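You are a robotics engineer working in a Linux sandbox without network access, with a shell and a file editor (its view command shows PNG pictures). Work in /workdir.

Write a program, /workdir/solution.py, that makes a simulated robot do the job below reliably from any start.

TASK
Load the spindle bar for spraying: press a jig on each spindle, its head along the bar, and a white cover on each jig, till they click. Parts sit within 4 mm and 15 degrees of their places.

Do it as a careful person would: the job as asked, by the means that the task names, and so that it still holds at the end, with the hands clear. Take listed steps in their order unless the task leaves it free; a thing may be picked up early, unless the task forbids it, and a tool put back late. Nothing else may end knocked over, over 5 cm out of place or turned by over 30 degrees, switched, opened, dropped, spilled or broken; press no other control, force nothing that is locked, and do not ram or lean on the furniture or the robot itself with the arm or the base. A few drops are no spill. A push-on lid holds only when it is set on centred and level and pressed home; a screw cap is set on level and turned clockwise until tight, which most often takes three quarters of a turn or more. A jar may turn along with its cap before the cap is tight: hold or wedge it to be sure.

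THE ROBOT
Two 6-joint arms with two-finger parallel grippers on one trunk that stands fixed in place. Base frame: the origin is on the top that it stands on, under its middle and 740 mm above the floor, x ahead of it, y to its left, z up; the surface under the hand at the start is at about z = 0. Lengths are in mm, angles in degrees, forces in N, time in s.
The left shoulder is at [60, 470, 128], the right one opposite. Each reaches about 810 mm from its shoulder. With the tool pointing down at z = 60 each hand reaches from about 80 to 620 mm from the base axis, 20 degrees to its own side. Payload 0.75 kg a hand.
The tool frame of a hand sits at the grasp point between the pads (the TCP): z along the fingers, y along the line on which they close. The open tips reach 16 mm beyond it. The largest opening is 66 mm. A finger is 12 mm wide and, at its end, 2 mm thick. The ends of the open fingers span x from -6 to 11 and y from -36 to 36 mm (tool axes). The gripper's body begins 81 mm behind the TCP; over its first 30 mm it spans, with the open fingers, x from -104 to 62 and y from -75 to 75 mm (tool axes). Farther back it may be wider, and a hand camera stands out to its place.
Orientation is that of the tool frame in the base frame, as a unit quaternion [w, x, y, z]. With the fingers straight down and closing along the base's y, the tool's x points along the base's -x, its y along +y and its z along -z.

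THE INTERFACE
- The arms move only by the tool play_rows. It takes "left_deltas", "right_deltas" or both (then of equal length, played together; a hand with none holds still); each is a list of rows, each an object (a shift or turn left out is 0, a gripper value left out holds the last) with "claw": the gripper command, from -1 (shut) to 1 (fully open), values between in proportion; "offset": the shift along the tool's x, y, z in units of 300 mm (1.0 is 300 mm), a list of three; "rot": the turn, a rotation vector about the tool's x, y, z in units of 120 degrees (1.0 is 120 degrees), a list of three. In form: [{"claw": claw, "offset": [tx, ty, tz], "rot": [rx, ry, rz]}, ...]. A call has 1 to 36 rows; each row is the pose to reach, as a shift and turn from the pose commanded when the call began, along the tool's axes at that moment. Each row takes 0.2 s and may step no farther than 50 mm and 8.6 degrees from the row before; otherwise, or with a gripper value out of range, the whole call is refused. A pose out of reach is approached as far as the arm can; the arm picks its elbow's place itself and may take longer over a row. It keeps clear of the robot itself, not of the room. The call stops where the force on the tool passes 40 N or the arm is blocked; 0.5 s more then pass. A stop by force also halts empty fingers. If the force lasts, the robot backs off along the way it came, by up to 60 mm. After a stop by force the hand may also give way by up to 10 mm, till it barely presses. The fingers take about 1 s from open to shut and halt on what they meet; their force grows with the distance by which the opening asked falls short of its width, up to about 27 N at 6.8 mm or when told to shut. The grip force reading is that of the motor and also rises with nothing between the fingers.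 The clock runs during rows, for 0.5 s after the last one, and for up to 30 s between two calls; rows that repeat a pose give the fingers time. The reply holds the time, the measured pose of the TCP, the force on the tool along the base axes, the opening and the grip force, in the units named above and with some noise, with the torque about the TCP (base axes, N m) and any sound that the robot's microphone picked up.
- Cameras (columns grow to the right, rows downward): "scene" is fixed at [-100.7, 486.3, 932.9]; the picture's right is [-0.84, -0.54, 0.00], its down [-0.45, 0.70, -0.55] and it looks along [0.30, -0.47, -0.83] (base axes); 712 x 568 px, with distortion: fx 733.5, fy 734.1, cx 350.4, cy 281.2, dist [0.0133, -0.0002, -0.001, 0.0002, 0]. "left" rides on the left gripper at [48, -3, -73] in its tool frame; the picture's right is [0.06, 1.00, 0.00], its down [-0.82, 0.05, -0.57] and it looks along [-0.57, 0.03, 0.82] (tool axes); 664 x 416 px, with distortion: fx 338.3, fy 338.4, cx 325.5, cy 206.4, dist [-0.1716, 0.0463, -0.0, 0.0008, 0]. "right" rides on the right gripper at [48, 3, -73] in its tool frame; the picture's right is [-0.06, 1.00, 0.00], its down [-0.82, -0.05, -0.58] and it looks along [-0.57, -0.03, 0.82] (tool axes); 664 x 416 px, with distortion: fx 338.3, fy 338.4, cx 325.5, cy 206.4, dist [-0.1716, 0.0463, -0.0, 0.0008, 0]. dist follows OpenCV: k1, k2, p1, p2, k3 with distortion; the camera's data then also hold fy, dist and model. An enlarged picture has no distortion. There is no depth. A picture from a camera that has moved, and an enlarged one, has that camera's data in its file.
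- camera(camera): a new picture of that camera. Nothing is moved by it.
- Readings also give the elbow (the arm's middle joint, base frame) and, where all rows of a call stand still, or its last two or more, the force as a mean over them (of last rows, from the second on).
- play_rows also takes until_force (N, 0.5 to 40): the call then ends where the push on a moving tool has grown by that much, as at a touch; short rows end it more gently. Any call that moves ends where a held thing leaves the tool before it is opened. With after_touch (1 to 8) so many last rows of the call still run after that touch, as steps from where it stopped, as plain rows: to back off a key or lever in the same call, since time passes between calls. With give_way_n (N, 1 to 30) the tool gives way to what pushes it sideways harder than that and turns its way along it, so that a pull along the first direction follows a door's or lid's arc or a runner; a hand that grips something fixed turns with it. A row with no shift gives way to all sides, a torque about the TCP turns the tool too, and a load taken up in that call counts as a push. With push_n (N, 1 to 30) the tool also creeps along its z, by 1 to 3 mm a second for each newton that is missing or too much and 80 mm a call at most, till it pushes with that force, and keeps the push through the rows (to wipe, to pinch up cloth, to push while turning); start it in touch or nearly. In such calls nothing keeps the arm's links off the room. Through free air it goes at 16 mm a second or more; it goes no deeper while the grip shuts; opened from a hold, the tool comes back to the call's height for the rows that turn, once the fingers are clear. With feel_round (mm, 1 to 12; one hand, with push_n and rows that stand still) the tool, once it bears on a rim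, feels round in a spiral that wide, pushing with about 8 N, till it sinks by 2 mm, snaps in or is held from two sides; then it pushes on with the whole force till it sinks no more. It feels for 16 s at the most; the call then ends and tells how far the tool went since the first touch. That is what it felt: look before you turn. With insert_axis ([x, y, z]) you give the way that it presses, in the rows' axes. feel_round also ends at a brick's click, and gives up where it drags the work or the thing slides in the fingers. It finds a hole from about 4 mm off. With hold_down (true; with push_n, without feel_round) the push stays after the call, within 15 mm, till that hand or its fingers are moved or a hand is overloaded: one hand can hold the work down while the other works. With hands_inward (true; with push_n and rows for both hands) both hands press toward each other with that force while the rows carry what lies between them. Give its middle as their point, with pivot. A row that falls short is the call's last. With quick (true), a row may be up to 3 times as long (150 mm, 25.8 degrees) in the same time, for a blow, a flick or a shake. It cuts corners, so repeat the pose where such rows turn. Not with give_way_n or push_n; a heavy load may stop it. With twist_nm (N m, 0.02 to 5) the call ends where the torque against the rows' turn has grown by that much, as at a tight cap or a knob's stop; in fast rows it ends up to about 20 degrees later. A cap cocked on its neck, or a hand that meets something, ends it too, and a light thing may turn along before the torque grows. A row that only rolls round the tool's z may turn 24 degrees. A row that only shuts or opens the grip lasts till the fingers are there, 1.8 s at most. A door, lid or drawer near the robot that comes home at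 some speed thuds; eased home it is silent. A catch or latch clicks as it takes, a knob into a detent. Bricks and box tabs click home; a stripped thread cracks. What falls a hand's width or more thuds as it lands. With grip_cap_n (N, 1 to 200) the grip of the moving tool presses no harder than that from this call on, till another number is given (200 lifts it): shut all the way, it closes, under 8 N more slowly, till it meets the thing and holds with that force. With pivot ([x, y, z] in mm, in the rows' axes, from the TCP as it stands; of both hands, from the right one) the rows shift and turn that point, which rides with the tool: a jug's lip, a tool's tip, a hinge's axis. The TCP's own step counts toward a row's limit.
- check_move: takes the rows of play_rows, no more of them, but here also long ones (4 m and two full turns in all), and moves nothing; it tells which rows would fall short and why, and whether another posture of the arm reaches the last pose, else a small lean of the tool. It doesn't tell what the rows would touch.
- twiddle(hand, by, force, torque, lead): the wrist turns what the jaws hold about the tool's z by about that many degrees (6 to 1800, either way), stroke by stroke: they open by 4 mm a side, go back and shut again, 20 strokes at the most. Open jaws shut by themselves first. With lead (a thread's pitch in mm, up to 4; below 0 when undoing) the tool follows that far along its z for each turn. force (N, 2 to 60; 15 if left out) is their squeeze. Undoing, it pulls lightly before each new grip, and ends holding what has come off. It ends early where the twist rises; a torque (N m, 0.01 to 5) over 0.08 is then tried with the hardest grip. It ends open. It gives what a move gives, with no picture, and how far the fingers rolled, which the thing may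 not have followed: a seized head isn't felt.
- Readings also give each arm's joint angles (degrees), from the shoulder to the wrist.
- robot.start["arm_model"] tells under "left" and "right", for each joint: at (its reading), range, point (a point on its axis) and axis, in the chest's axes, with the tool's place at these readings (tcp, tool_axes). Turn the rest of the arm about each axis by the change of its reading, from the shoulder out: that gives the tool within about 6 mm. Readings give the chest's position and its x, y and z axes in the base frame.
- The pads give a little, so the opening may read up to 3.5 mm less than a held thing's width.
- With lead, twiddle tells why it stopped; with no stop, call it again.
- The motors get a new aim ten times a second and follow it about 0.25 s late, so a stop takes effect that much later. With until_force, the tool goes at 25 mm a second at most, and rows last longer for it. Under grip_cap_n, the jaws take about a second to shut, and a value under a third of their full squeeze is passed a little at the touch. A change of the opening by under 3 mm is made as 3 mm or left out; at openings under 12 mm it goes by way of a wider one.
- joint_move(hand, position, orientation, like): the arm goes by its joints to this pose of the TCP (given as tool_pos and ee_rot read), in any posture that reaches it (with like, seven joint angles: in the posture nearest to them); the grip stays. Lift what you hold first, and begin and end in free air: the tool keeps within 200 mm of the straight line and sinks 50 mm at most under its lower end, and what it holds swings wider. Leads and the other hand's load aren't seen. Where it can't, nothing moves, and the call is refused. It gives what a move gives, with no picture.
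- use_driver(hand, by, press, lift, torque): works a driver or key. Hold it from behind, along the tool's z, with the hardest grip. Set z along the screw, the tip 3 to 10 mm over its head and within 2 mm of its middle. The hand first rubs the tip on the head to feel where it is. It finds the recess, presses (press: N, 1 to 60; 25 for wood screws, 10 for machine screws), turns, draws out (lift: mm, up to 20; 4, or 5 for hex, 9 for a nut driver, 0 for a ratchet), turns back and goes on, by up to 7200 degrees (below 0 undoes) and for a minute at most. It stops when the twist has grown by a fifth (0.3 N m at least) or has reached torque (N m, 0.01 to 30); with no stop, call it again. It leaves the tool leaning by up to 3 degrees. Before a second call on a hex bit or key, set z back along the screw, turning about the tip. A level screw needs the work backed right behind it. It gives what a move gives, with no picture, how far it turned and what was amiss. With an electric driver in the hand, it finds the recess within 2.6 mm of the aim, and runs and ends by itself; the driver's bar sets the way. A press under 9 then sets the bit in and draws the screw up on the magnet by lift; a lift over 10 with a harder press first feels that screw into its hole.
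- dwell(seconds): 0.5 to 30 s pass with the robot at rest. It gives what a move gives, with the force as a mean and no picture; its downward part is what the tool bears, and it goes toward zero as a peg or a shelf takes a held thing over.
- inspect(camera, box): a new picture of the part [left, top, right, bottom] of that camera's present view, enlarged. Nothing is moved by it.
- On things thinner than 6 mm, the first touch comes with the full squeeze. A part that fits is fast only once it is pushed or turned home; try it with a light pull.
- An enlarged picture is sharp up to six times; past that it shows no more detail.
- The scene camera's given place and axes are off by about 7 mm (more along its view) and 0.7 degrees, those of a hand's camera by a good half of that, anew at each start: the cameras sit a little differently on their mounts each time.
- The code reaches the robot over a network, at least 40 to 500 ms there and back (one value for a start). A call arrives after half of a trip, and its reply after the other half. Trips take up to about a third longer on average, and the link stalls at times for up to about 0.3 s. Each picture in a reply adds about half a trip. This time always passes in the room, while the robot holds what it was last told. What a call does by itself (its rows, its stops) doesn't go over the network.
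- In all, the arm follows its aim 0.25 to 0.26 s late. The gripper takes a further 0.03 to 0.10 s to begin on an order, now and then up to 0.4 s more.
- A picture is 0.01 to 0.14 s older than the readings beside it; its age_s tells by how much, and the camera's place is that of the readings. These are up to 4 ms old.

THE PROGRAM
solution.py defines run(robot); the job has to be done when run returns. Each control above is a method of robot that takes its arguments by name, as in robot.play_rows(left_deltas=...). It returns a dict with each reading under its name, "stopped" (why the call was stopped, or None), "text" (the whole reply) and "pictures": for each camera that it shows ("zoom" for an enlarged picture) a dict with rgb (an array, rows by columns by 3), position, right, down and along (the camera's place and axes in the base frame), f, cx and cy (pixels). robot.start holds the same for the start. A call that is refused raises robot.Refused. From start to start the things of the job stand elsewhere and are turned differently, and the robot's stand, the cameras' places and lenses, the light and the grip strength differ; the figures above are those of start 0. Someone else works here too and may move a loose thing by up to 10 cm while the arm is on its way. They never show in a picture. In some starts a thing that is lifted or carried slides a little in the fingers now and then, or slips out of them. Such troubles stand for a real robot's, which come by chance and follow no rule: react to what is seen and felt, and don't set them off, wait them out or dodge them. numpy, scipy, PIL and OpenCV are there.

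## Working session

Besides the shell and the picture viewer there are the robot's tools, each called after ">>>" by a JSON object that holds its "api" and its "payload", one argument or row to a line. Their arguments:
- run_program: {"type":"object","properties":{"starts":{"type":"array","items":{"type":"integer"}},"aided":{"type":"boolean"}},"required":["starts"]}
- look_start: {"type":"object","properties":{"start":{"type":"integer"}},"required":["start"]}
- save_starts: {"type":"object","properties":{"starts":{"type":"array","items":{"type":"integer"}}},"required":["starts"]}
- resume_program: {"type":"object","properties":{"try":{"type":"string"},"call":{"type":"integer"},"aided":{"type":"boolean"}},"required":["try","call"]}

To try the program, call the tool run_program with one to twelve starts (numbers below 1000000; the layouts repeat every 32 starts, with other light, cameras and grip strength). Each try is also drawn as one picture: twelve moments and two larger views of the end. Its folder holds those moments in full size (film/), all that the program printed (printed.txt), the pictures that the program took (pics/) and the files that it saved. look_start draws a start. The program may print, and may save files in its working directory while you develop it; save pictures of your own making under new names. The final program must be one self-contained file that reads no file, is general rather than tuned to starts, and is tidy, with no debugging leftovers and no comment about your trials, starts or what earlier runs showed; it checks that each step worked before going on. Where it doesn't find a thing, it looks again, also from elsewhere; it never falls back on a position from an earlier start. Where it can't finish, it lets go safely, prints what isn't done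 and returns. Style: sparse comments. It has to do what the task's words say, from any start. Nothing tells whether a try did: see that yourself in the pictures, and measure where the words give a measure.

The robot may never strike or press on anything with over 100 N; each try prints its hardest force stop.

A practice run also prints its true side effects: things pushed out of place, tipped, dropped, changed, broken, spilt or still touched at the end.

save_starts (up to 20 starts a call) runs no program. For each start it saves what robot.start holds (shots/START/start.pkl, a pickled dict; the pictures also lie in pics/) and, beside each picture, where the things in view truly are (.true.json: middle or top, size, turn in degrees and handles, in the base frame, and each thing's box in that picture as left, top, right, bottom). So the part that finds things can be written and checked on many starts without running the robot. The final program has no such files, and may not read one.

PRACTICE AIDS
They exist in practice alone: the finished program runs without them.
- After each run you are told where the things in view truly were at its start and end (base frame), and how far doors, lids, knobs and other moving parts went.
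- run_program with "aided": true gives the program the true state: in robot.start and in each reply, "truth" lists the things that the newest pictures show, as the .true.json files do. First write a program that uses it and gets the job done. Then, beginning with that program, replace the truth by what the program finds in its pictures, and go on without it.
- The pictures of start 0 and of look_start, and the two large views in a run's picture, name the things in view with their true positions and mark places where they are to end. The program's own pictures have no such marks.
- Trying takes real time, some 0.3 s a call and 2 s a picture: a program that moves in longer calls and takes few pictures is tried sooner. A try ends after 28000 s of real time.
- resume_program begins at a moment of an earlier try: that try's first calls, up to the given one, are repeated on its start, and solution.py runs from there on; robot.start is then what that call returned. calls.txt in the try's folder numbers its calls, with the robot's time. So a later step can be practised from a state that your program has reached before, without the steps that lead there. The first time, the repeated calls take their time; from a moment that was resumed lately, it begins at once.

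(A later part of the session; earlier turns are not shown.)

```bash
cd /workdir && cat src/f_arm.py src/g_plan.py
```

```text
# ---------------------------------------------------------------- arms

MIRROR = np.array([-1, 1, 1, -1, 1, -1])
PARK = np.array([0.0, -22, 92, 0, 100, 0])
# Postures of the left arm from which its camera sees the table from many sides.
SURVEY = np.array([[-12, -22, 112, -8, 90, 56], [-6, -4, 90, -2, 100, 80], [2, 10, 68, -14, 114, 144], [-8, -22, 112, -26, 60, 146],
                   [-70, -2, 104, 56, 34, 120], [-48, 20, 66, -4, 50, 112], [-22, 0, 94, -50, 96, 0], [-74, 34, 42, 40, 90, -96],
                   [-72, -22, 106, -20, 72, -66], [-72, -23, 123, 2, 72, -58], [-70, -23, 120, 0, 66, -116],
                   [-28, -6, 106, -64, 60, -76]], float)
# The joints have friction and are soft: the command must lead them, turning backward and forward, and more under a load.
LEADS = np.array([[-0.12, -0.15, 0, -0.2, -0.18, -0.2], [0.08, -0.2, 0, 0.2, 0.25, 0.15]])
LIFT_LEADS = np.array([[0, 0, 0], [1.75, 2.25, 1], [-3.3, 2.3, 1], [0, 0, 0], [0, 0, 0], [0, 0, 0]])     # per metre of reach
GIVE = np.array([0.2, 0.2, 0.2, 0.7, 0.7, 0.7])     # per N m
WIDE, NARROW = 12.0, 7.0        # by how much the fingers open beyond a part
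STANDOFF, LIFT = 45.0, 50.0
WAYS_UP = np.vstack([UP] + [spin(2, range(0, 360, 45)) @ spin(1, tilt) @ UP for tilt in (25, 50, 75)])


class Trouble(Exception):
    """A step didn't work."""


class NoWay(Trouble):
    """A move wasn't begun."""


class Arm:
    """One arm. Joint angles are as the robot reads them; tool poses are the corrected ones."""

    def __init__(self, robot, side, scene):
        self.robot, self.side, self.scene = robot, side, scene
        self.held = None        # (part, its pose in the hand)
        self.model = Model(side, robot.start)
        self.heard = set()
        self.take(robot.start)
        self.command, self.anchored = self.q, False
        self.leads = LEADS.copy()

    def take(self, reply):
        w, *xyz = reply[self.side + "_ee_rot"]
        self.q = inverse(self.side, pose(Rotation.from_quat([*xyz, w]).as_matrix(), reply[self.side + "_tool_pos"]))
        self.opening = float(reply[self.side + "_opening"])
        self.force = np.array(reply[self.side + "_force"])
        self.reply = reply
        heard = [line for line in reply.get("text", "").splitlines() if line.startswith("heard")]
        self.heard |= {sound for line in heard for sound in ("snap", "click", "pop", "thud") if sound in line}
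        if heard or reply.get('stopped'): log('   !!', self.side, heard, reply.get('stopped'), reply['clock'])  #dev

    @property
    def tool(self):
        return self.model.tool(self.q)

    @property
    def clicked(self):
        return bool(self.heard & {"snap", "click"})

    @property
    def load(self):
        return self.held and (self.held[0].shape, self.held[1])

    def cloud(self):
        return self.scene.cloud(*(self.held or ())[:1])

    def lead(self, q, way):
        """By how much the command must lead joints that turn this way (-1 to 1)."""
        tool, elbow, wrist = forward(self.side, q)
        reach = (np.array([elbow, wrist, tool[:3, 3]]) - SHOULDER[self.side]) @ spin(2, q[0])[:, 0] / 1000
        return (1 - way) / 2 * (self.leads[0] - LIFT_LEADS @ reach) + (1 + way) / 2 * self.leads[1]

    def anchor(self):
        """Makes the commanded pose a known one again."""
        command = self.q + self.lead(self.q, 0)
        T = forward(self.side, command)[0]
        *xyz, w = Rotation.from_matrix(T[:3, :3]).as_quat().tolist()
        with contextlib.suppress(self.robot.Refused):
            self.take(self.robot.joint_move(hand=self.side, position=T[:3, 3].tolist(), orientation=[w, *xyz]))
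            self.command, self.anchored = command, True

    def play(self, path, opening=None, **options):
        """Plays joint angles as rows. Returns why it stopped, or None."""
        path = list(path)
        while path:
            back = inv(forward(self.side, self.command)[0])
            rows = []
            for q in path[:36]:
                step = back @ forward(self.side, q)[0]
                turn = rotvec(step[:3, :3])
                if rows and (norm(turn) > 115 or norm(step[:3, 3]) > 290):
                    break
                rows.append({"offset": (step[:3, 3] / 300).tolist(), "rot": (turn / 120).tolist()})
                if opening is not None:
                    rows[-1]["claw"] = float(np.clip(opening / 33 - 1, -1, 1))
            try:
                self.take(self.robot.play_rows(**{self.side + "_deltas": rows}, **options))
            except self.robot.Refused as refusal:
                return str(refusal)
            self.command, path = path[len(rows) - 1], path[len(rows):]
            if self.reply["stopped"]:
                self.command, self.anchored = self.q, False
                return self.reply["stopped"]
        return None

    def steps(self, corners, shift_step=40, turn_step=7.5):
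        """Rows along straight joint paths from the commanded angles through the corners."""
        path = [self.command]
        for q in corners:
            fine = np.linspace(path[-1], q, 21)
            poses = forward(self.side, fine)[0]
            moved, turned = gap(poses[1:], poses[:-1])
            count = 20 * max(moved.max() / shift_step, turned.max() / turn_step, np.abs(fine[1] - fine[0]).max() / (1.5 * turn_step))
            path += list(np.linspace(path[-1], q, int(count) + 2)[1:])
        return path[1:]

    def shortfall(self, q):
        """Tells if the arm has come to rest far from these joint angles; its command is then unknown."""
        moved, turned = gap(self.tool, self.model.tool(q))
        if moved > 8 or turned > 2.5: log('   short', round(moved, 1), round(turned, 1), (self.q - q).round(1), extra(self))  #dev
        if moved > 45 or turned > 9:
            self.anchored = False
            return "the arm fell short"
        return None

    def go(self, *corners, opening=None):
        if not self.anchored:
            self.anchor()
        way = corners[-1] - ([self.q] + list(corners))[-2]
        last = corners[-1] + self.lead(corners[-1], np.clip(way, -1, 1))
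        stopped = self.play(self.steps([*corners[:-1], last]) + [last], opening) or self.shortfall(corners[-1])
        if stopped:
            raise Trouble(stopped)

    def look(self):
        return View(self.robot.camera(camera=self.side)["pictures"][self.side], self.model, self.opening)

    def is_free(self, corners, cloud, opening, margin=12.0):
        """Whether the straight joint paths through the corners keep clear; near the ends it may be tighter."""
        counts = [int(np.abs(b - a) @ [0.7, 0.7, 0.6, 0.3, 0.3, 0.2] + 2) for a, b in zip(corners, corners[1:])]
        q = np.vstack([np.linspace(a, b, n) for a, b, n in zip(corners, corners[1:], counts)])
        poses = self.model.tool(q)
        held = self.load
        heights = table_clearance(poses, opening)
        if held:
            heights = np.minimum(heights, apply(poses @ held[1], held[0].points[::5])[..., 2].min(1))

        def spare(k):
            return min(heights[k], clearance(poses[k], opening, cloud, held))

        moved = np.r_[0, np.cumsum(np.abs(np.diff(q, axis=0)).max(1))]
        needed = np.minimum(margin, np.minimum(spare(0) + moved, max(spare(-1), -1) + moved[-1] - moved) - 1)
        return room(q[1:]).min() > min(0, room(q[0])) and all(spare(k) >= needed[k] for k in np.argsort(heights))

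    def route(self, start, goal, cloud, opening):
        """Corners of a free joint path, or None."""
        def lifted(q, by):
            back = np.clip(q[1] - PARK[1], 0, by)
            return q - [0, back, 1.25 * by - back, 0, 0, 0]

        options = [[]] + [[lifted(start, a)] * (a > 0) + [lifted(goal, b)] * (b > 0)
                          for a, b in sorted(itertools.product((0, 8, 18, 32), repeat=2), key=sum)[1:]]
        random = np.random.default_rng(0)
        for k in range(90):
            swing = [random.uniform(-0.3, 0) * (k % 3 == 1), 0, 0, 0, 0, 0]
            ends = [lifted(q + q * swing, random.uniform(0, 30)) + random.normal(0, [4, 0, 6, 8, 8, 8]) for q in (start, goal)]
            options.append([ends[0], (start + goal) / 2 * [0.7, 0, 0, 1, 0, 1] + PARK, ends[1]] if k % 3 == 2 else ends)
        return next((via + [goal] for via in options if self.is_free([start, *via, goal], cloud, opening)), None)

    def travel(self, goal, opening=None):
        """Goes through free air to these joint angles."""
        cloud = self.cloud()
        cloud, widest = cloud[thin_out(cloud, 5)], max(self.opening, opening or 0)
        corners = room(goal) > 0 and clearance(self.model.tool(goal), widest, cloud) > -2 and self.route(self.q, goal, cloud, widest)
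        if not corners:
            raise NoWay("no free way")
        self.go(*corners, opening=opening)

    def park(self):
        if np.abs(self.q - PARK).max() > 5:
            self.travel(PARK)

    def glide(self, T, step=8.0, learn=True, **options):
        """Takes the tool straight to T. Returns why it stopped, or None."""
        moved, turned = gap(self.tool, T)
        count = max(2, int(max(moved / step, turned / 4)) + 1)
        path = self.model.solve(blend(self.tool, T, np.arange(1, count + 1) / count))
        if room(path).min() < -4:
            raise NoWay("out of reach")
        if not self.anchored:
            self.anchor()
        rows, reached, way = [self.command], self.q, np.zeros(6)
        for q in path:
            turning = np.abs(q - reached) > 0.08
            way = np.where(turning, np.sign(q - reached), way)
            rows.append(np.where(turning, q + self.lead(q, way), rows[-1]))
            reached = np.where(turning, q, reached)
        stopped = self.play(self.steps(rows[1:]), **options) or self.shortfall(path[-1])
        if learn and not stopped:
            self.leads += 0.4 * np.clip(path[-1] - self.q, -1, 1) * [way < 0, way > 0] - 0.05 * (self.leads - LEADS)
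        return stopped

    def reach(self, T, **options):
        stopped = self.glide(T, **options)
        if stopped:
            raise Trouble(stopped)

    def settle(self, T, tolerance=1.0, tries=5, point=FINGER_TIP):
        """Corrects the command until this point of the tool rests where T has it."""
        for _ in range(tries):
            if norm(apply(self.tool, point) - apply(T, point)) < tolerance:
                break
            self.reach(T)

    def leave(self):
        """Takes the hand up, or back if it is empty, by the way on which it catches least on anything."""
        T, cloud = self.tool, self.cloud()
        cloud = cloud[norm(cloud - apply(T, [0, 0, -60]), axis=1) < 220]
        before = distances(T, self.opening, cloud, self.load)
        cloud, before = cloud[before < LIFT + 5], np.minimum(before[before < LIFT + 5], 5)
        ways = np.vstack([WAYS_UP, -T[:3, 2]])
        goals = pose(p=LIFT * ways) @ T

        def catching(k):
            return sum((before - distances(step, self.opening, cloud, self.load)).max(initial=0) ** 2
                       for step in blend(T, goals[k], np.arange(1, 11) / 10))

        costs = np.where(room(self.model.solve(goals)) > -2, 8 * (1 - ways @ ways[0 if self.held else -1]), np.inf)
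        index, cost = cheapest(costs, catching, len(ways))
        if index is None:
            raise NoWay("no way out")
        if cost > 0.3: log('  leave', ways[index].round(2), round(cost, 1))  #dev
        self.reach(goals[index], learn=False)

    def back_out(self):
        """Goes from among things into free air; empty fingers open first."""
        if not self.held and self.opening < 60:
            self.grip(self.opening + WIDE)
        if apply(self.tool, FINGER_TIP)[2] < 190:
            self.leave()

    def grip(self, opening):
        self.play([self.command] * 2, opening)

    def lead_for(self, force, point):
        """By how much the command must lead the joints to exert this force at a point."""
        local = apply(inv(self.tool), point)
        levers = (apply(self.model.tool(self.q + 0.01 * np.eye(6)), local) - point) / np.radians(0.01) / 1000
        return GIVE * (levers @ force)


# ---------------------------------------------------------------- grasps and rests

class Grasps:
    """Tool poses in a part's axes, with the width that each closes on, its cost, and whether it can mount the part."""

    def __init__(self, rows):
        self.rows = list(rows)
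        self.poses, self.widths, self.costs, self.mounts = (np.array(column) for column in zip(*self.rows))

    def above_table(self, T, slack=0.0):
        """Which grasps of a part at T keep the hand off the table."""
        good = np.zeros(len(self.poses), bool)
        for width in np.unique(self.widths):
            good[self.widths == width] = table_clearance(T @ self.poses[self.widths == width], width + slack) > 1.2
        return good


def grasp_rows(shape, point, frame, lean, depth, width, cost, mounts):
    """Both ways round, the hand leans in over a point of the part with its fingertips by depth beyond it."""
    beyond = (depth - 6 * abs(np.sin(np.radians(lean)))) / np.cos(np.radians(lean))
    for flip in spin(2, [0, 180]):
        T = pose(frame @ spin(1, lean) @ flip, point) @ shift([0, 0, beyond] - FINGER_TIP)
        if clearance(T, width + 8, shape.points[::2]) > 2.5:
            yield T, width, cost + 2 * (shape is JIG and T[2, 0] > 0.3 and T[2, 3] < 60), mounts


def jig_grasps():
    """Across the socket from any side, across the neck, and across the head from above."""
    sideways = np.array([[0, 1, 0], [0, 0, -1], [-1, 0, 0]], float)
    for height, roll, lean, depth in itertools.product((12, 19, 26, 32), range(0, 360, 15), (-45, -30, -15, 0, 15, 27, 35, 42), (5, 9)):
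        cost = abs(height - 26) / 8 + 2 * abs(np.sin(np.radians(roll))) + (depth < 9) / 2
        yield from grasp_rows(JIG, (0, 0, height), spin(2, roll) @ sideways, lean, depth, 12, cost, True)
    for roll, lean in itertools.product((0, 180), (-30, -15, 0, 10)):
        yield from grasp_rows(JIG, (0, 3.2, 51), spin(2, roll) @ sideways, lean, 7, 10.5, 3, True)
    for x, lean in itertools.product((-17, 17), range(-45, 46, 15)):
        yield from grasp_rows(JIG, (x, 0, 86), spin(1, 180), lean, 8, 20, 2 + abs(lean) / 30, True)


def cover_grasps():
    """Across the walls from the crown or the open side; and from a wall's edge to the crown, deep or just by the upper wall."""
    for x, lean in itertools.product((0, -12, 12, -26, 26), range(-45, 46, 15)):
        cost, ear = abs(x) / 8 + abs(lean) / 30, 2.6 * (abs(x) > 20)
        for depth, extra in ((9, 0), (4, 1)) if not ear else ():
            yield from grasp_rows(COVER, (x, 0, 2), spin(1, 180), lean, depth, 24.2, cost + extra, True)
            yield from grasp_rows(COVER, (x, 0, -4), np.eye(3), lean, depth, 24.2, cost + extra, False)
        for sign, (roll, depth, width, extra) in itertools.product((-1, 1), [(70, 1.5, 32.5, 0), (80, 5, 31, 2), (90, 6, 29, 4), (90, -5.2, 28.5, 5)]):
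            if depth > 0 or not lean:
                frame = spin(0, sign * roll) @ spin(1, 180)
                yield from grasp_rows(COVER, (x, 0, 1 - ear / 2), frame, lean, depth, width + ear, cost + extra + abs(lean) / 20, False)


def pressing(point, yaws, leans):
    """Tool poses that set the fingertips on a point from above."""
    return np.array([pose(spin(2, yaw) @ spin(1, 180 + lean), point) @ shift([5 * np.sign(lean), 0, 0] - FINGER_TIP)
                     for yaw in yaws for lean in leans])


JIG.grasps, COVER.grasps = Grasps(jig_grasps()), Grasps(cover_grasps())


def tipped(shape, rest, a, b, angle):
    """A rest turned about the line from a to b on the table; let go there, the part falls back."""
    T = shift(*a, 0) @ pose(rot(angle * unit([*np.subtract(b, a), 0]))) @ shift(-a[0], -a[1], 0) @ rest
    return [raised(T, -apply(T, shape.points)[:, 2].min()), rest]


# Ways to put a part on the table: its pose when it is let go, and the pose that it then takes.
FACE_DOWN, FACE_UP = pose(spin(0, 87), (0, 50, 6.4)), pose(spin(0, -90), (0, -50, 10.5))
JIG.rests = np.array([[FACE_DOWN] * 2, [FACE_UP] * 2] + [
    tipped(JIG, rest, (s * x, 50), (s * 31, -35), -s * angle)
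    for angle in (30, 55) for rest, x in ((FACE_DOWN, 0), (FACE_UP, 31)) for s in (-1, 1)])
JIG.rest_costs = [0, 0] + [5] * 4 + [9] * 4
STANDING, ON_CROWN = shift(0, 0, 15.8), pose(spin(0, 180), (0, 0, 15.5))
LYING = {s: pose(spin(0, 90 * s), (0, 0, 12.1)) for s in (-1, 1)}
COVER.rests = np.array([[rest] * 2 for rest in (STANDING, *LYING.values(), ON_CROWN)] + [
    tipped(COVER, rest, (0, -s * edge), (s, -s * edge), angle)
    for s in (-1, 1) for rest, edge, angle in ((STANDING, 12, 22), (LYING[s], 14, 38))])
COVER.rest_costs = [0, 0, 0, 20] + [0, 3] * 2
SPOTS = (pose(p=grid(np.arange(120, 361, 40), np.arange(-360, 401, 40), [0]))[:, None] @ pose(spin(2, np.arange(0, 360, 30)))).reshape(-1, 4, 4)
SHARED_SPOT = np.array([240.0, 0, 0])


# ---------------------------------------------------------------- planning

EASY_LIMITS = LIMITS + [[4, -4], [2, -4], [10, -3], [6, -6], [4, -4], [6, -6]]


class Move:
    """An arm takes a part and lets it go at goal: on a spindle, or on the table, where it comes to rest."""

    def __init__(self, cost, arm=None, part=None, grasp=(None, None), goal=None, pin=None, rest=None):
        self.cost, self.arm, self.part = cost, arm, part
        self.in_part, self.width = grasp[:2]
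        self.goal, self.pin, self.rest = goal, pin, rest


def strain(arm, poses):
    """Cost of an arm's way in to these tool poses and up from them; infinite where it can't go."""
    q = arm.model.solve(np.array([poses, poses @ shift(0, 0, -STANDOFF), raised(poses, LIFT)]))
    spare = room(q, EASY_LIMITS).min(0)
    return np.where((spare > 0) & (np.ptp(q, axis=0).max(-1) < 40), 10 / (np.abs(spare) + 5), np.inf)


@functools.lru_cache(maxsize=None)
def spot_strains(arm, shape, rest):
    """The grasps that can mount a part from this rest, and their costs at each spot."""
    T, grasps = shape.rests[rest, 1], shape.grasps
    good = np.flatnonzero(grasps.mounts & grasps.above_table(T, WIDE))
    costs = [strain(arm, SPOTS @ T @ grasps.poses[grasp]) + grasps.costs[grasp] for grasp in good]
    return good, np.reshape(costs, (len(good), len(SPOTS))).astype(np.float32)


def crowding(T, width, cloud, picking=True):
    """Cost of how close the hand passes things on its way in to T and up from it, and the opening to have there."""
    options = [(np.inf, width + NARROW)]
    cloud = cloud[norm(cloud - apply(T, [0, 0, -120]), axis=1) < 215]
    for opening, extra in ((width + NARROW, 2.5), (width + WIDE, 0)):
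        if picking and table_clearance(T, opening) < 1.2:
            break
        least = 8.0
        for leg in [(T @ shift(0, 0, -back), opening) for back in (0, 15, 30, STANDOFF)] + [(raised(T, up), width) for up in (LIFT / 2, LIFT)]:
            least = min(least, clearance(*leg, cloud, limit=8.0))
            if least < -1.5:
                return min(options)
        options.append((extra + (8 - least) / 1.5 + 4 * max(0, 2 - least), opening))
    return min(options)


class Planner:
    """Finds moves for the loose parts of one shape; if an arm holds one, for that part as it is held."""

    def __init__(self, scene, arms, shape):
        self.scene, self.arms, self.shape, self.grasps = scene, arms, shape, shape.grasps
        self.parts = [part for part in scene.of(shape) if part.pin is None]
        self.holder = next((arm for arm in arms if arm.held and arm.held[0].shape is shape), None)
        if self.holder:
            part, in_hand = self.holder.held
            self.parts = [part]
            mounts = shape is JIG or (abs(in_hand[1, 1]) > 0.9 and in_hand[2, 2] < -0.5)
            self.grasps = Grasps(self.grasps.rows + [(inv(in_hand), self.holder.opening, np.inf, mounts)])
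        self.to_come = scene.jigs_to_come()
        self.clouds = {part: scene.cloud(part) for part in self.parts}
        self.goals = [(pin, scene.place(shape, pin) @ turn) for pin in scene.open_pins(shape) for turn in HALF_TURNS]
        self.pins = [pin for pin, _ in self.goals]
        self.mounting = np.array([[np.where(self.grasps.mounts & self.grasps.above_table(goal), strain(arm, goal @ self.grasps.poses), np.inf)
                                   for _, goal in self.goals] for arm in arms]).reshape(len(arms), len(self.goals), len(self.grasps.poses))
        self.known = {}

    def crowding(self, part, T, grasp, picking=True, later=False):
        """With later, also the jigs that are still to be mounted are in the way."""
        if self.holder and T is part.pose:
            return 0.0
        key = part, T.tobytes(), grasp, picking, later
            cloud = np.vstack([self.clouds[part], self.to_come]) if later else self.clouds[part]
            self.known[key] = crowding(T @ self.grasps.poses[grasp], self.grasps.widths[grasp], cloud, picking)[0]

    def picking(self, part, T):
        """Cost of each grasp for each arm, apart from crowding."""
        costs = np.full((len(self.arms), len(self.grasps.poses)), np.inf)
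        if self.holder and T is part.pose:
            costs[self.arms.index(self.holder), -1] = 0
            return costs
        good = self.grasps.above_table(T, NARROW)
        costs[:, good] = [strain(arm, T @ self.grasps.poses[good]) + self.grasps.costs[good] for arm in self.arms]
        for failed in self.scene.failed:
            moved, turned = gap(T @ self.grasps.poses, failed)
            costs += 2 * np.exp(-moved / 25) * (1 + 3 * np.exp(-turned / 20))
        return costs

    def best_pick(self, part, T=None, later=False):
        T = part.pose if T is None else T
        return cheapest(self.picking(part, T), lambda _, grasp: self.crowding(part, T, grasp, later=later), 600)

    def hemmed_in(self):
        """For loose parts near the bar: the open spindles on which a jig would make them hard to take."""
        found = {}
        seats = {pin: self.scene.place(JIG, pin) for pin in self.scene.open_pins(JIG)}
        for part in self.parts:
            if seats and not self.holder and self.scene.behind_bar(part.centre) > -200:
                column = np.vstack([part.points[::3] + up * UP for up in range(0, 140, 10)])
                pins = {pin for pin, seat in seats.items() if JIG.distance(apply(inv(seat), column)).min() < 6}
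                index, cost = self.best_pick(part)
                if cost > 12:
                    pins |= {pin for pin, seat in seats.items() if norm(seat[:2, 3] - part.centre[:2]) < 140}
                elif self.best_pick(part, later=True)[1] > cost + 3:
                    T, width = part.pose @ self.grasps.poses[index[1]], self.grasps.widths[index[1]]
                    pins |= {pin for pin, seat in seats.items() if crowding(T, width, apply(seat, JIG.points))[0] > 4}
                if pins:
                    found[part] = np.isin(range(6), list(pins))
        return found

    def touches(self, part, T):
        """Whether the part at T would meet another loose one."""
        return any(self.shape.distance(apply(inv(T), other.points)).min() < 1.2 for other in self.scene.parts
                   if other is not part and other.pin is None and norm(other.centre - T[:3, 3]) < 200)

    def risk(self, part):
        """Cost of taking a part that lies under another one, or whose pose is in doubt."""
        buried = not self.holder and any(self.touches(part, raised(part.pose, up)) for up in (7, 14, 25))
        return 8.0 * buried + 60 * max(0, 0.48 - part.score)

    def direct(self, part, T, pin_costs, later=False):
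        """The best move that takes a part from T onto a spindle."""
        costs = self.picking(part, T)[:, None] + self.mounting + pin_costs[self.pins, None]
        costs[:, [self.touches(part, goal) for _, goal in self.goals]] = np.inf
        index, cost = cheapest(costs, lambda _, goal, grasp: self.crowding(part, T, grasp, True, later)
                               + self.crowding(part, self.goals[goal][1], grasp, False, later), 3000)
        if index is None:
            return Move(np.inf)
        pin, goal = self.goals[index[1]]
        return Move(cost, self.arms[index[0]], part, self.grasps.rows[index[2]], goal, pin)

    def staged(self, part, pin_costs):
        """The best move that puts a part down where it is easier to take onto a spindle."""
        picks = self.picking(part, part.pose)
        limit = self.best_pick(part)[1] + 8
        for grasp in np.flatnonzero(picks.min(0) < limit):
            picks[:, grasp] += self.crowding(part, part.pose, grasp)
        picks[picks >= limit] = np.inf
        cloud = self.clouds[part]
        things = cKDTree(cloud[cloud[:, 2] < 60, :2])
        best = Move(np.inf)
        for k, (release, rest) in enumerate(self.shape.rests):
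            usable = np.where(self.grasps.above_table(raised(release, 2.5 * bool(self.holder))), picks, np.inf)
            options = [np.unravel_index(flat, picks.shape) for flat in np.argsort(usable, axis=None)[:16] if np.isfinite(usable.flat[flat])]
            if not options or usable.min() + 5 + self.shape.rest_costs[k] > best.cost:
                continue
            footprints = apply(SPOTS @ rest, self.shape.points[::len(self.shape.points) // 25])[..., :2]
            free = things.query(footprints, distance_upper_bound=30)[0].min(1) > 20
            spots = SPOTS[free]
            onward = detour = 25 + pin_costs[self.pins].min(initial=99) + norm(spots[:, :3, 3] - SHARED_SPOT, axis=1) / 25
            for arm, mounting in zip(self.arms, (self.mounting + pin_costs[self.pins, None]).min(1, initial=np.inf)):
                good, costs = spot_strains(arm, self.shape, k)
                onward = np.minimum(onward, (costs[:, free] + mounting[good, None]).min(0, initial=np.inf))
            costs = np.array([picks[arm, grasp] + strain(self.arms[arm], spots @ release @ self.grasps.poses[grasp]) for arm, grasp in options])
            costs += onward + norm(spots[:, :3, 3] - part.centre, axis=1) / 300 + 5 + 3 * part.moves + self.shape.rest_costs[k]

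            @functools.lru_cache(maxsize=None)
            def hindrance(spot):
                return max(0, min(detour[spot], self.direct(part, spots[spot] @ rest, pin_costs, self.shape is COVER).cost) - onward[spot])

            def extra(option, spot):
                close = self.crowding(part, spots[spot] @ release, options[option][1], False)
                return close if np.isinf(close) else close + hindrance(spot)

            index, cost = cheapest(np.where(costs < best.cost, costs, np.inf), extra, 150)
            if cost < best.cost:
                arm, grasp = options[index[0]]
                best = Move(cost, self.arms[arm], part, self.grasps.rows[grasp], spots[index[1]] @ release, rest=spots[index[1]] @ rest)
        return best

    def pin_costs(self):
        """Spindles that many parts can reach are kept for later."""
        parts = [part for part in self.scene.of(self.shape) if part.pin is None and not (self.holder and part in self.parts)]
        demand = np.zeros(6)
        for part in parts:
            reachable = np.isfinite(self.picking(part, part.pose)[:, None] + self.mounting).any((0, 2))
            demand[list(itertools.compress(self.pins, reachable))] += 1
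        return 0.7 * (demand - demand[demand > 0].min(initial=6)).clip(0)

    def best_move(self, parts, mount, hemmed):
        """The best move of any of these parts; without mount they are only put down elsewhere."""
        moves, shared = [Move(np.inf)], self.pin_costs()
        pin_costs = {part: shared + 60 * sum(pins for other, pins in hemmed.items() if other is not part) for part in parts}

        def offer(part, move):
            move.cost += self.risk(part)
            moves.append(move)

        for part in parts if mount else []:
            offer(part, self.direct(part, part.pose, pin_costs[part]))
        for part in parts:
            if min(move.cost for move in moves) > self.best_pick(part)[1] + self.risk(part) + 8:
                offer(part, self.staged(part, shared if part in hemmed else pin_costs[part]))
        return min(moves, key=lambda move: move.cost)


def next_move(scene, arms):
    """Jigs come before covers; a cover is only moved early if it is in the way, or if the jigs would hem it in."""
    jigs, covers = Planner(scene, arms, JIG), Planner(scene, arms, COVER)
    if covers.holder or not jigs.goals:
        return covers.best_move(covers.parts, not jigs.goals, {})
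    hemmed = {**jigs.hemmed_in(), **covers.hemmed_in()}
    move = jigs.best_move(jigs.parts, True, hemmed)
    if move.cost > 12 and not jigs.holder:
        awkward = [jig for jig in jigs.parts if jigs.best_pick(jig)[1] > 6]
        early = [cover for cover in covers.parts if cover in hemmed
                 or (not cover.moves and any(norm(cover.centre - jig.centre) < 110 for jig in awkward))]
        move = min(move, covers.best_move(early, False, {}), key=lambda option: option.cost)
    return move
```

```bash
cd /workdir && cat src/e_scene.py src/h_job.py
```

```text
# ---------------------------------------------------------------- the scene

STAND = [lathe([(50, 0), (50, 60), (35, 110), (30, 420), (0, 420)])] + [
    lathe([(105, 0), (105, 22), (72, 22), (72, 90), (60, 170), (0, 170)], *SHOULDER[side][:2]) for side in SIDES]
WALLS = box_sides((-105, 800), (-630, 630), (0, 560))[:, [2, 3, 0, 1]]
ROOM = np.vstack([refine(sheet, 9).reshape(-1, 3) for sheet in STAND] + [refine(WALLS, 18).reshape(-1, 3)])
WORK_LOW, WORK_HIGH = (-15, -520, -9), (600, 560, 108)
HALF_TURNS = pose(spin(2, [0, 180]))


class Part:
    def __init__(self, shape, T, score, pin=None):
        self.shape, self.pose = shape, T
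        self.score = score      # how well that pose fits the pictures
        self.pin = pin          # the spindle that it is on
        self.home = False       # whether it has clicked there
        self.moves = 0          # how often it has been put down
        self.presses = 0        # and pressed on

    @property
    def centre(self):
        return apply(self.pose, self.shape.centre)

    @property
    def points(self):
        return apply(self.pose, self.shape.points)

    def lay(self):
        """Puts a pose that is nearly at rest on the table exactly there, and no pose below it."""
        flat = flatten(self.shape, self.pose)[0]
        flat = raised(flat, nearest_rest(self.shape, flat)[2, 3] - flat[2, 3])
        if np.abs(apply(flat, self.shape.points) - self.points).max() < 3.5 and apply(flat, self.shape.centre)[2] > self.centre[2] - 2:
            self.pose = flat
        self.pose = raised(self.pose, max(0, -self.points[:, 2].min()))

    def seen_at(self, T, score):
        """A mounted part that is seen to sit askew or proud counts as loose again."""
        self.score = score
        if score > SURE and min(self.shape.displacement(place, T) for place in self.pose @ HALF_TURNS) > 9:
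            self.pose, self.pin, self.home = T, None, False


class Scene:
    def __init__(self):
        self.bar = self.rack = self.tray = self.leaflet = None
        self.parts = []
        self.failed = []        # tool poses at which a grasp went wrong

    def of(self, shape):
        return [part for part in self.parts if part.shape is shape]

    @property
    def loose(self):
        return [part for part in self.parts if part.pin is None]

    @property
    def mounted(self):
        return [part for part in self.parts if part.pin is not None]

    def on_pin(self, shape, pin):
        return next((part for part in self.of(shape) if part.pin == pin), None)

    def topmost(self, pin):
        return self.on_pin(COVER, pin) or self.on_pin(JIG, pin)

    def place(self, shape, pin):
        """The pose of a jig or cover that is home on this spindle."""
        jig = self.on_pin(JIG, pin)
        seat = jig.pose if jig else self.bar @ shift(PINS[pin], 0, SEAT_HEIGHT)
        return seat if shape is JIG else seat @ shift(0, 0, COVER_HEIGHT)

    def open_pins(self, shape):
        return [pin for pin in range(6) if not self.on_pin(shape, pin)]

    def jigs_to_come(self):
        return np.vstack([np.zeros((0, 3))] + [apply(self.place(JIG, pin), JIG.points) for pin in self.open_pins(JIG)]).astype(np.float32)

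    def cloud(self, *without):
        """Surface points of all that a hand must keep clear of, apart from the table."""
        points = [ROOM] + [part.points for part in self.parts if part not in without]
        if self.bar is not None:
            tent = (LEAFLET.points - LEAFLET.centre) * [1.04, 1.03, 1.02] + LEAFLET.centre
            points += [apply(self.bar, BAR.points), apply(self.rack, RACK.points), apply(self.tray, TRAY.points), apply(self.leaflet, tent)]
        return np.vstack(points).astype(np.float32)

    def behind_bar(self, points):
        return apply(inv(self.bar), points)[..., 1] * np.sign(self.bar[0, 1])

    def find_fixtures(self, volume, views):
        self.rack = best_fit(RACK, [find_fixture(RACK, volume, WHITE, 30, (-1, 0, 1))], views, UPRIGHT, 12)[0]
        bar, score = best_fit(BAR, [find_fixture(BAR, volume, GREY, 16, (-1, 0, 1))], views, UPRIGHT, 12)
        if self.bar is None:
            self.bar = bar
        elif BAR.displacement(self.bar, bar) > 5 and score > best_fit(BAR, [self.bar], views, np.full(6, 0.2), 12)[1] + 0.1:
            for part in self.parts:
                part.pose = bar @ inv(self.bar) @ part.pose
            self.bar = bar
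        self.tray = find_fixture(TRAY, volume, PALE, 7, where=lambda points: (self.behind_bar(points) < -60) & (np.abs(points[:, 1]) < 400))
        T = find_fixture(LEAFLET, volume, WHITE, 3, (0,), YAWS[YAWS[:, 0, 1] < -0.8], lambda points: self.behind_bar(points) > 20)
        self.leaflet = best_fit(LEAFLET, [T @ shift(0, y, 0) for y in (0, 7, 14)], views, UPRIGHT, 14)[0]

    def check_spindle(self, pin, views):
        """Looks for a jig and a cover on a spindle, whether they were put there or fell onto it."""
        seats = self.place(JIG, pin) @ HALF_TURNS
        jig, jig_score = best_fit(JIG, seats, views)
        cover, cover_score = best_fit(COVER, [raised(seats[0], COVER_HEIGHT + up) for up in (0, 12, 24)], views)
        log('  spindle', pin, diff(seats[0], jig), round(jig_score, 2), diff(self.place(COVER, pin), cover), round(cover_score, 2))  #dev
        seat = seats[gap(seats, jig)[1].argmin()]
        if cover_score > jig_score:
            jig, jig_score = self.place(JIG, pin) if self.on_pin(JIG, pin) else seat, cover_score
        else:
            cover_score = 0.0
        for shape, place, T, score in ((JIG, seat, jig, jig_score), (COVER, self.place(COVER, pin), cover, cover_score)):
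            if score > SURE and not self.on_pin(shape, pin):
                self.parts.append(Part(shape, place, score, pin))
            if self.on_pin(shape, pin):
                self.on_pin(shape, pin).seen_at(T, score)

    def find_loose_parts(self, volume, views):
        """Makes up six of each kind; a mounted part that wasn't seen gives way to one that is found elsewhere."""
        doubted = [part for part in self.parts if part.score < LIKELY]
        self.parts = [part for part in self.parts if part not in doubted]
        volume.erase(ORANGE, lambda points: self.in_leaflet(points, -0.3))
        volume.erase(WHITE, lambda points: self.in_leaflet(points, 0.5) | self.in_rack(points) | (points[:, 2] > 50))
        for part, colour in itertools.product(self.parts, (ORANGE, WHITE)):
            volume.erase(colour, lambda points: part.shape.distance(apply(inv(part.pose), points)) < 13)
        for shape in (JIG, COVER):
            wanted = max(0, 6 - len(self.of(shape)))
            found = find_parts(shape, volume, views, wanted)
            if shape is COVER and sum(score > PLAIN for _, score in found) < wanted:
                self.whiten(volume, [apply(T, COVER.points) for T, score in found if score > PLAIN])
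                found = find_parts(shape, volume, views, wanted, found)
            rivals = [Part(shape, *one) for one in found] + [part for part in doubted if part.shape is shape and part.score > 0.27]
            self.parts += sorted(rivals, key=lambda part: -(SURE if part.home else part.score))[:wanted]

    def whiten(self, volume, covers):
        """A cover in shadow, or with its inside up, isn't white: counts all unknown things on the table as white."""
        cloud = np.vstack([self.cloud(), *covers])
        cloud = cloud[(cloud[:, 2] < 60) & (np.abs(apply(inv(self.tray), cloud) - TRAY.centre) > TRAY.high + [1, 1, -5]).any(1)]
        things = cKDTree(cloud[:, :2])
        volume.colours[WHITE] = sum(volume.colours[colour] for colour in (GREY, DARK, WHITE))
        volume.erase(WHITE, lambda points: (np.abs(points[:, 2] - 15) > 14) | (points[:, 0] > 560) | self.in_leaflet(points, 0.5))
        volume.erase(WHITE, lambda points: things.query(points[:, :2], distance_upper_bound=7)[0] < 7)

    def read(self, views):
        """Finds the fixtures and all parts."""
        volume = Volume(views, WORK_LOW, WORK_HIGH)
        self.parts = self.mounted
        self.find_fixtures(volume, views)
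        for pin in range(6):
            self.check_spindle(pin, views)
        self.find_loose_parts(volume, views)

    def in_leaflet(self, points, slope):
        x, y, z = apply(inv(self.leaflet), points).T
        return (np.abs(x) < 212 + np.maximum(0, slope * z - 0.5 * y)) & (y < 4 + slope * z)

    def in_rack(self, points):
        x, y, z = apply(inv(self.rack), points).T
        return (np.abs(x) < np.where(z < 15, 158, 139)) & (np.abs(y) < 24) & (z < 48)

    def level(self):
        """Moves everything so that the table is at z = 0, and returns that move."""
        feet = [apply(self.bar, [x, 0, 0]) for x in (-200, 0, 200)] + [apply(self.rack, [x, 0, 0]) for x in (-100, 100)]
        lying = [part.points for part in self.parts if abs(part.pose[2, 2]) < 0.12 and abs(part.pose[2, 0]) < 0.08]
        feet = np.array(feet + [[*points.mean(0)[:2], points[:, 2].min()] for points in lying])
        A, plane = np.c_[feet[:, :2], np.ones(len(feet))], np.array([0, 0, self.bar[2, 3]])
        for tolerance in (4, 2, 1, 1):
            weight = 1 / (1 + ((A @ plane - feet[:, 2]) / tolerance) ** 2) ** 2
            plane = np.linalg.solve(A.T @ (A * weight[:, None]) + np.diag([1e4, 1e4, 0]), A.T @ (weight * feet[:, 2]))
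        move = pose(rot(np.degrees([-plane[1], plane[0], 0])), [0, 0, -plane[2]])
        self.bar, self.rack, self.leaflet = move @ self.bar, move @ self.rack, move @ self.leaflet
        for part in self.parts:
            part.pose = move @ part.pose
        return move


def table_clearance(poses, opening):
    """Height of the hand's lowest point; the gripper's body counts as 6 mm larger."""
    corners = hand_corners(opening)
    heights = poses[..., 2, :3] @ corners.T + poses[..., 2, 3:]
    return (heights - 6 * (corners[:, 2] < -60)).min(-1)


def distances(T, opening, cloud, held=None):
    """Distance of each point from the hand at T, or from a held (shape, pose in the hand)."""
    local = apply(inv(T), cloud)
    least = np.minimum(finger_distance(local, opening), body_distance(local) - 5)
    return least if held is None else np.minimum(least, held[0].distance(apply(inv(held[1]), local)))


def clearance(T, opening, cloud, held=None, limit=15.0):
    """The least of these distances, up to the limit."""
    local = (cloud - T[:3, 3].astype(np.float32)) @ T[:3, :3].astype(np.float32)
    x, y, z = local.T
    least = limit
    near = local[(np.abs(x) < 28 + limit) & (np.abs(y) < opening / 2 + 26 + limit) & (z < 16 + limit) & (z > -73 - limit)]
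    if len(near):
        least = min(least, finger_distance(near, opening).min())
    near = local[(z < limit - 64) & (z > -260) & (np.abs(y) < 81 + limit) & (np.abs(x + 22) < 91 + limit)]
    if len(near):
        least = min(least, body_distance(near).min() - 5)
    if held is not None:
        shape, in_hand = held
        near = local[(np.abs(local - apply(in_hand, shape.centre).astype(np.float32)) < shape.radius + limit).all(1)]
        if len(near):
            least = min(least, shape.distance(apply(inv(in_hand), near)).min())
    return float(least)


# ---------------------------------------------------------------- the job

JIG.entry, COVER.entry = PIN_TOP - SEAT_HEIGHT, 100 + 15.8 - COVER_HEIGHT     # where, over its place, a part first meets


class Lost(Trouble):
    """Things aren't where they were seen."""


class Job:
    def __init__(self, robot):
        self.scene = Scene()
        self.arms = [Arm(robot, side, self.scene) for side in SIDES]
        self.random = np.random.default_rng(0)
        self.in_doubt = True        # whether things may lie otherwise than the scene has them
        self.touched = False        # whether anything has been handled since the last survey

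    def tour(self, scatter):
        """Pictures of the whole table."""
        views = []
        for arm in self.arms:
            arm.park()
        for arm in self.arms:
            for q in SURVEY:
                q = np.clip(q + self.random.normal(0, scatter * np.array([5, 2, 3, 5, 4, 12])), *EASY_LIMITS.T)
                with contextlib.suppress(NoWay):
                    arm.travel(q if arm.side == "left" else q * MIRROR, 66)
                    views.append(arm.look())
            arm.park()
            views.append(arm.look())
        return views

    def survey(self):
        first = self.scene.bar is None
        views = self.tour(0 if first else 1)
        if first:
            calibrate([arm.model for arm in self.arms], views)
        self.scene.read(views)
        if first:
            level = self.scene.level()
            for arm in self.arms:
                arm.model.level = level
                arm.model.set_errors(arm.model.errors)
        for part in self.scene.loose:
            part.lay()
        self.in_doubt = self.touched = False
        log('SURVEY', len(views), ' '.join(f"{p.shape.name[0]}{p.centre.round().astype(int).tolist() if p.pin is None else p.pin}{p.score:.2f}" for p in self.scene.parts))  #dev

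    def examine(self, move, opening):
        """Looks at the part from aside and from the way in. Returns whether the move still fits it."""
        arm, part = move.arm, move.part
        T = part.pose @ move.in_part
        views = []
        rolls = sorted((-90, 90, -55, 55), key=lambda roll: abs(arm.model.solve(T)[5] - roll) - 3 * abs(roll))
        for back, roll in itertools.product((STANDOFF + 35, STANDOFF + 10), rolls):
            with contextlib.suppress(NoWay):
                arm.travel(arm.model.solve(T @ pose(spin(2, roll), (0, 0, -back))), 66)
                views.append(arm.look())
                break
        arm.travel(arm.model.solve(T @ shift(0, 0, -STANDOFF)), opening)
        views.append(arm.look())
        both = refit(part.shape, part.pose, views)[0]
        # The last view shares its errors with the grasp, so it has the last word.
        found, score = fit(part.shape, both, views[-1:], CLOSE, (4, 2.5))
        moved = part.shape.displacement(part.pose, found)
        log(' examine', len(views), diff(part.pose, both), diff(both, found), round(score, 2)); [shot(v, [(part.shape, T)], tag='pre') for v, T in zip(views[::-1], (found, both))]  #dev
        if score < (SURE if moved < 8 else PLAIN):
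            raise Lost(f"a {part.shape.name} isn't where it was")
        part.pose, part.score = found, max(score, part.score)
        return moved < 8

    def approach(self, arm, T, *distances):
        self.touched = True
        for back in distances:
            arm.reach(T @ shift(0, 0, -back), until_force=15)
            arm.settle(T @ shift(0, 0, -back))

    def pick_up(self, move):
        arm, part = move.arm, move.part
        T = part.pose @ move.in_part
        self.approach(arm, T, 14, 0)
        before = diff(T, arm.tool), arm.force  #dev
        arm.grip(0)
        log(' grasp', *before, 'opening', arm.opening, move.width, diff(T, arm.tool), arm.force)  #dev
        if not -6 < arm.opening - move.width < 4:
            raise Lost(f"the fingers didn't close on a {part.shape.name}")
        arm.held = part, inv(arm.tool) @ part.pose
        arm.leave()
        self.check_hold(arm)

    def check_hold(self, arm):
        """Finds the held part in a new picture, which it returns."""
        part, in_hand = arm.held
        view = arm.look()
        found, score = fit(part.shape, view.tool @ in_hand, [view], CLOSE)
        first = score  #dev
        if score < 0.5:
            for turn, slide in itertools.product((0, -15, 15, -35, 35), (0, -8, 8)):
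                slip = pose(spin(1, turn), FINGER_TIP * 0.6 + [slide, 0, 0]) @ shift(-0.6 * FINGER_TIP)
                other, other_score = fit(part.shape, view.tool @ slip @ in_hand, [view])
                if other_score - 0.12 > score:
                    found, score = other, other_score - 0.12
        log(' in hand', diff(view.tool @ in_hand, found), round(first, 2), round(score, 2), arm.opening); shot(view, [(part.shape, found)], tag='held')  #dev
        if arm.opening < 5:
            raise Lost(f"a {part.shape.name} has left the fingers")
        if score > 0.3:
            arm.held = part, inv(view.tool) @ found
        return view

    def deliver(self, arm, move=None):
        """Brings the held part to its goal, which is chosen anew if the part lies otherwise in the hand than planned."""
        part = arm.held[0]

        def as_planned():
            return move is not None and part.shape.displacement(arm.held[1], inv(move.in_part)) < 7

        for _ in range(4):
            if not as_planned():
                part.pose = arm.tool @ arm.held[1]
                move = next_move(self.scene, self.arms)
                if move.part is None:
                    return self.set_aside(arm)
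                log(' REPLAN', move.pin if move.rest is None else (move.rest[:2, 3], move.goal[2, :3]), round(move.cost, 1))  #dev
            arm.travel(arm.model.solve(raised(move.goal, LIFT + 5) @ inv(arm.held[1])))
            self.check_hold(arm)
            if as_planned():
                break
        if move.pin is None:
            self.put_down(move)
        else:
            self.mount(move)

    def put_down(self, move):
        arm, part = move.arm, move.part
        # Where the hand would meet the table, it is turned as planned and the part a little otherwise.
        poses = blend(move.goal @ inv(arm.held[1]), move.goal @ inv(move.in_part), np.linspace(0, 1, 6))
        heights = apply(poses @ arm.held[1], part.shape.points)[..., 2].min(1)
        poses[:, 2, 3] += heights[0] - heights
        drops = np.maximum(0, 1 - table_clearance(poses, arm.opening))
        best = np.argmin(drops + np.linspace(0, 1.5, 6))
        T = raised(poses[best], drops[best])
        for up in (10, 0):
            arm.reach(raised(T, up))
            arm.settle(raised(T, up), tries=2)
        log(' down', diff(T, arm.tool), arm.force, round(table_clearance(arm.tool, arm.opening), 1), round(apply(arm.tool @ arm.held[1], part.shape.points)[:, 2].min(), 1))  #dev
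        arm.held, part.pose, part.moves = None, move.rest, part.moves + 1
        width = arm.opening
        # The fingers part in steps, so that a tipped part sinks back on the lower one.
        for wider in (7, 16, 26) if abs(T[2, 1]) > 0.4 or gap(move.goal, move.rest)[1] > 5 else (WIDE,):
            arm.grip(width + wider)
            if table_clearance(T, width + wider) < 0.5:
                arm.reach(raised(T, 0.5 - table_clearance(T, width + wider)), learn=False)
        arm.reach(arm.tool @ shift(0, 0, -STANDOFF))

    def aim(self, move):
        """The goal as a picture from right above it shows it."""
        arm = move.arm
        view = self.check_hold(arm)
        if move.part.shape is COVER:
            return move.goal
        view.hide(apply(view.tool @ arm.held[1], JIG.points[JIG.points[:, 2] < 40]))
        T = self.scene.bar @ shift(PINS[move.pin], 0, 0)
        found, score = fit(SPINDLE, T, [view], (0.1, 0.1, 0.1, 1.5, 1.5, 0.5), (4, 2.5))
        log(' target', diff(T, found)[:3], round(score, 2))  #dev
        return shift((found - T)[:3, 3] * [1, 1, 0] * (score > 0.5)) @ move.goal

    def thread(self, move):
        """Lowers the held part over what it goes on; where it sits up on that, it tries round about."""
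        arm, entry = move.arm, move.part.shape.entry
        for miss in [(0, 0), (0, 0), (2.5, 0), (-2.5, 0), (0, 2.5), (0, -2.5), (3.5, 3.5), (-3.5, -3.5), (3.5, -3.5), (-3.5, 3.5)]:
            arm.reach(raised(move.goal, entry + 10) @ inv(arm.held[1]))
            goal = shift(*miss, 0) @ self.aim(move)
            T = goal @ inv(arm.held[1])
            arm.reach(raised(T, entry + 5))
            arm.settle(raised(T, entry + 5), point=arm.held[1][:3, 3])
            state(arm, goal, 'above')  #dev
            for height in (entry + 1, entry - 3, entry - 11):
                arm.reach(raised(T, height), learn=height > entry)
            state(arm, goal, 'in')  #dev
            if arm.tool[2, 3] < T[2, 3] + entry - 6.5:
                return T
        arm.reach(raised(T, LIFT))
        raise Trouble(f"a {move.part.shape.name} doesn't go on")

    @staticmethod
    def push(arm, point, most):
        """Pushes straight down on a point, harder and harder, till it clicks."""
        command, start = arm.command, arm.tool[2, 3]
        for force in range(4, most + 1, 4):
            if arm.clicked or arm.force[2] > most - 2 or arm.tool[2, 3] < start - 9:
                break
            if arm.play([command + arm.lead_for(-force * UP, point)] * 3):
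                break
            log('   F', force, arm.force, round(arm.tool[2, 3] - start, 1))  #dev
        arm.anchor()

    def mount(self, move):
        arm, part = move.arm, move.part
        T = self.thread(move)
        arm.heard -= {"snap", "click"}
        for height in (10, 3, 0):
            if arm.glide(raised(T, height), learn=False):
                break
        state(arm, move.goal, 'down')  #dev
        self.push(arm, (arm.tool @ arm.held[1])[:3, 3], 32)
        state(arm, move.goal, 'pushed')  #dev
        opening = crowding(arm.tool, arm.opening, self.scene.cloud(part), False)[1]
        arm.held, part.pose, part.pin = None, move.goal, move.pin
        arm.grip(opening + 2)
        arm.reach(arm.tool @ shift(0, 0, -STANDOFF), learn=False)
        self.check_seat(arm, part)

    def check_seat(self, arm, part):
        """A part is home once it has clicked, or has stayed in its place under two more presses."""
        view = arm.look()
        found, score = fit(part.shape, part.pose, [view], (3, 3, 20, 2, 2, 6))
        log(' seat', arm.clicked, diff(part.pose, found), round(score, 2)); shot(view, [(part.shape, found)], tag='after')  #dev
        part.home = arm.clicked or (part.presses >= 2 and score > SURE)
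        if not arm.clicked and (score < SURE or part.shape.displacement(part.pose, found) > 6):
            raise Lost(f"a {part.shape.name} isn't on as it should be")

    def press_home(self, part):
        """Presses on a part's crown with the fingertips."""
        part.presses += 1
        crown = apply(part.pose, [0, 0, part.shape.high[2]])
        yaw = rotvec(self.scene.bar[:3, :3])[2]
        poses, cloud = pressing(crown, (yaw - 90, yaw + 90), range(-40, 41, 10)), self.scene.cloud(part)
        costs = np.array([strain(arm, poses) + angle_between(poses[:, :3, 2], -UP) / 20 for arm in self.arms])
        index, _ = cheapest(costs, lambda _, k: crowding(poses[k], 22, cloud)[0], 40)
        if index is None:
            raise NoWay(f"no way to press a {part.shape.name}")
        arm, T = self.use(self.arms[index[0]]), poses[index[1]]
        log('PRESS', arm.side, part.shape.name, part.pin, gname(inv(part.pose) @ T))  #dev
        arm.travel(arm.model.solve(raised(T, 40)), 32)
        self.approach(arm, raised(T, 10), 0)
        arm.heard -= {"snap", "click"}
        arm.glide(T, learn=False)
        self.push(arm, crown, 32)
        arm.reach(raised(T, 40), learn=False)
        self.check_seat(arm, part)

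    def use(self, arm):
        for other in self.arms:
            if other is not arm:
                other.park()
        return arm

    def carry_out(self, move):
        arm, part = self.use(move.arm), move.part
        T = part.pose @ move.in_part
        opening = crowding(T, move.width, self.scene.cloud(part))[1]
        log('MOVE', arm.side, part.shape.name, part.centre, move.pin if move.rest is None else (move.rest[:2, 3], move.goal[2, :3]), round(move.cost, 1), gname(move.in_part), opening, arm.reply['clock'])  #dev
        try:
            if self.examine(move, opening):
                self.pick_up(move)
        except Trouble:
            self.scene.failed.append(T)
            raise
        if arm.held:
            self.deliver(arm, move)

    def set_aside(self, arm):
        """Puts the held part down on free table, whichever way up it is."""
        part, in_hand = arm.held
        cloud = self.scene.cloud(part)
        leans = pose(spin(1, range(135, 226, 15)))
        leans[:, 2, 3] = 1.5 - np.minimum(apply(leans @ in_hand, part.shape.points)[..., 2].min(1), table_clearance(leans, arm.opening + WIDE))
        poses = (SPOTS[:, None] @ leans).reshape(-1, 4, 4)
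        space = cKDTree(cloud[:, :2]).query(apply(poses @ in_hand, part.shape.centre)[:, :2], distance_upper_bound=100)[0]
        costs = strain(arm, poses) + poses[:, 2, 3] / 10 - np.minimum(space, 100) / 5
        index, _ = cheapest(costs, lambda k: crowding(poses[k], arm.opening, cloud, False)[0], 300)
        if index is None:
            raise NoWay(f"no room to put a {part.shape.name} down")
        log('ASIDE', poses[index][:3, 3], poses[index][:3, 2])  #dev
        arm.travel(arm.model.solve(raised(poses[index], LIFT)))
        arm.glide(poses[index], learn=False, until_force=12)
        part.pose, arm.held, self.in_doubt = arm.tool @ in_hand, None, True
        arm.back_out()

    def listen(self, arm):
        """A thud tells that something has fallen, a pop that something near the hand has come off."""
        if "pop" in arm.heard:
            for part in self.scene.mounted:
                if norm(part.centre - arm.tool[:3, 3]) < 250 and part is self.scene.topmost(part.pin):
                    part.home, part.presses = False, 0
        self.in_doubt |= bool(arm.heard & {"pop", "thud"})
        arm.heard.clear()

    def step(self):
        """Does the next thing. Returns whether there was one."""
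        for arm in self.arms:
            self.listen(arm)
            if arm.held:
                self.deliver(arm)
                return True
        if self.in_doubt:
            self.survey()
        for part in self.scene.mounted:
            if not part.home and part.presses < 2 and part is self.scene.topmost(part.pin):
                self.press_home(part)
                return True
        move = next_move(self.scene, self.arms)
        if move.part is not None:
            self.carry_out(move)
        return move.part is not None

    def free_hands(self, keep):
        """Takes the hands out into free air. What they hold is put down unless they keep it."""
        for arm in self.arms:
            if arm.held:
                arm.grip(0)
                if arm.opening < 5:
                    arm.held, self.in_doubt = None, True
            with contextlib.suppress(Trouble):
                arm.back_out()
            if arm.held and not keep:
                with contextlib.suppress(Trouble):
                    self.set_aside(arm)

    def missing(self):
        """What isn't done."""
        done = {(part.shape, part.pin) for part in self.scene.mounted if part.home or self.scene.topmost(part.pin).home}
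        return [f"{shape.name} on spindle {pin + 1}" for pin in range(6) for shape in (JIG, COVER) if (shape, pin) not in done]

    def work(self):
        troubles = idle = 0     # since the last step that worked
        for _ in range(120):
            try:
                if self.step():
                    troubles = idle = 0
                    continue
                idle += 1
                if idle > 3 or not (self.touched or self.missing()):
                    return
                self.in_doubt = True
            except Trouble as trouble:
                print("Trouble:", trouble)
                log('TROUBLE', type(trouble).__name__, trouble)  #dev
                troubles += 1
                if troubles > 9:
                    return
                self.in_doubt |= not isinstance(trouble, NoWay) or troubles % 3 == 0
                self.free_hands(keep=troubles % 3 > 0)


def run(robot):
    job = Job(robot)
    try:
        job.work()
    finally:
        job.free_hands(keep=False)
        for arm in job.arms:
            with contextlib.suppress(Trouble):
                arm.park()
    missing = job.missing()
    print("Not done: " + ", ".join(missing) if missing else "All six jigs and covers are home.")
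```

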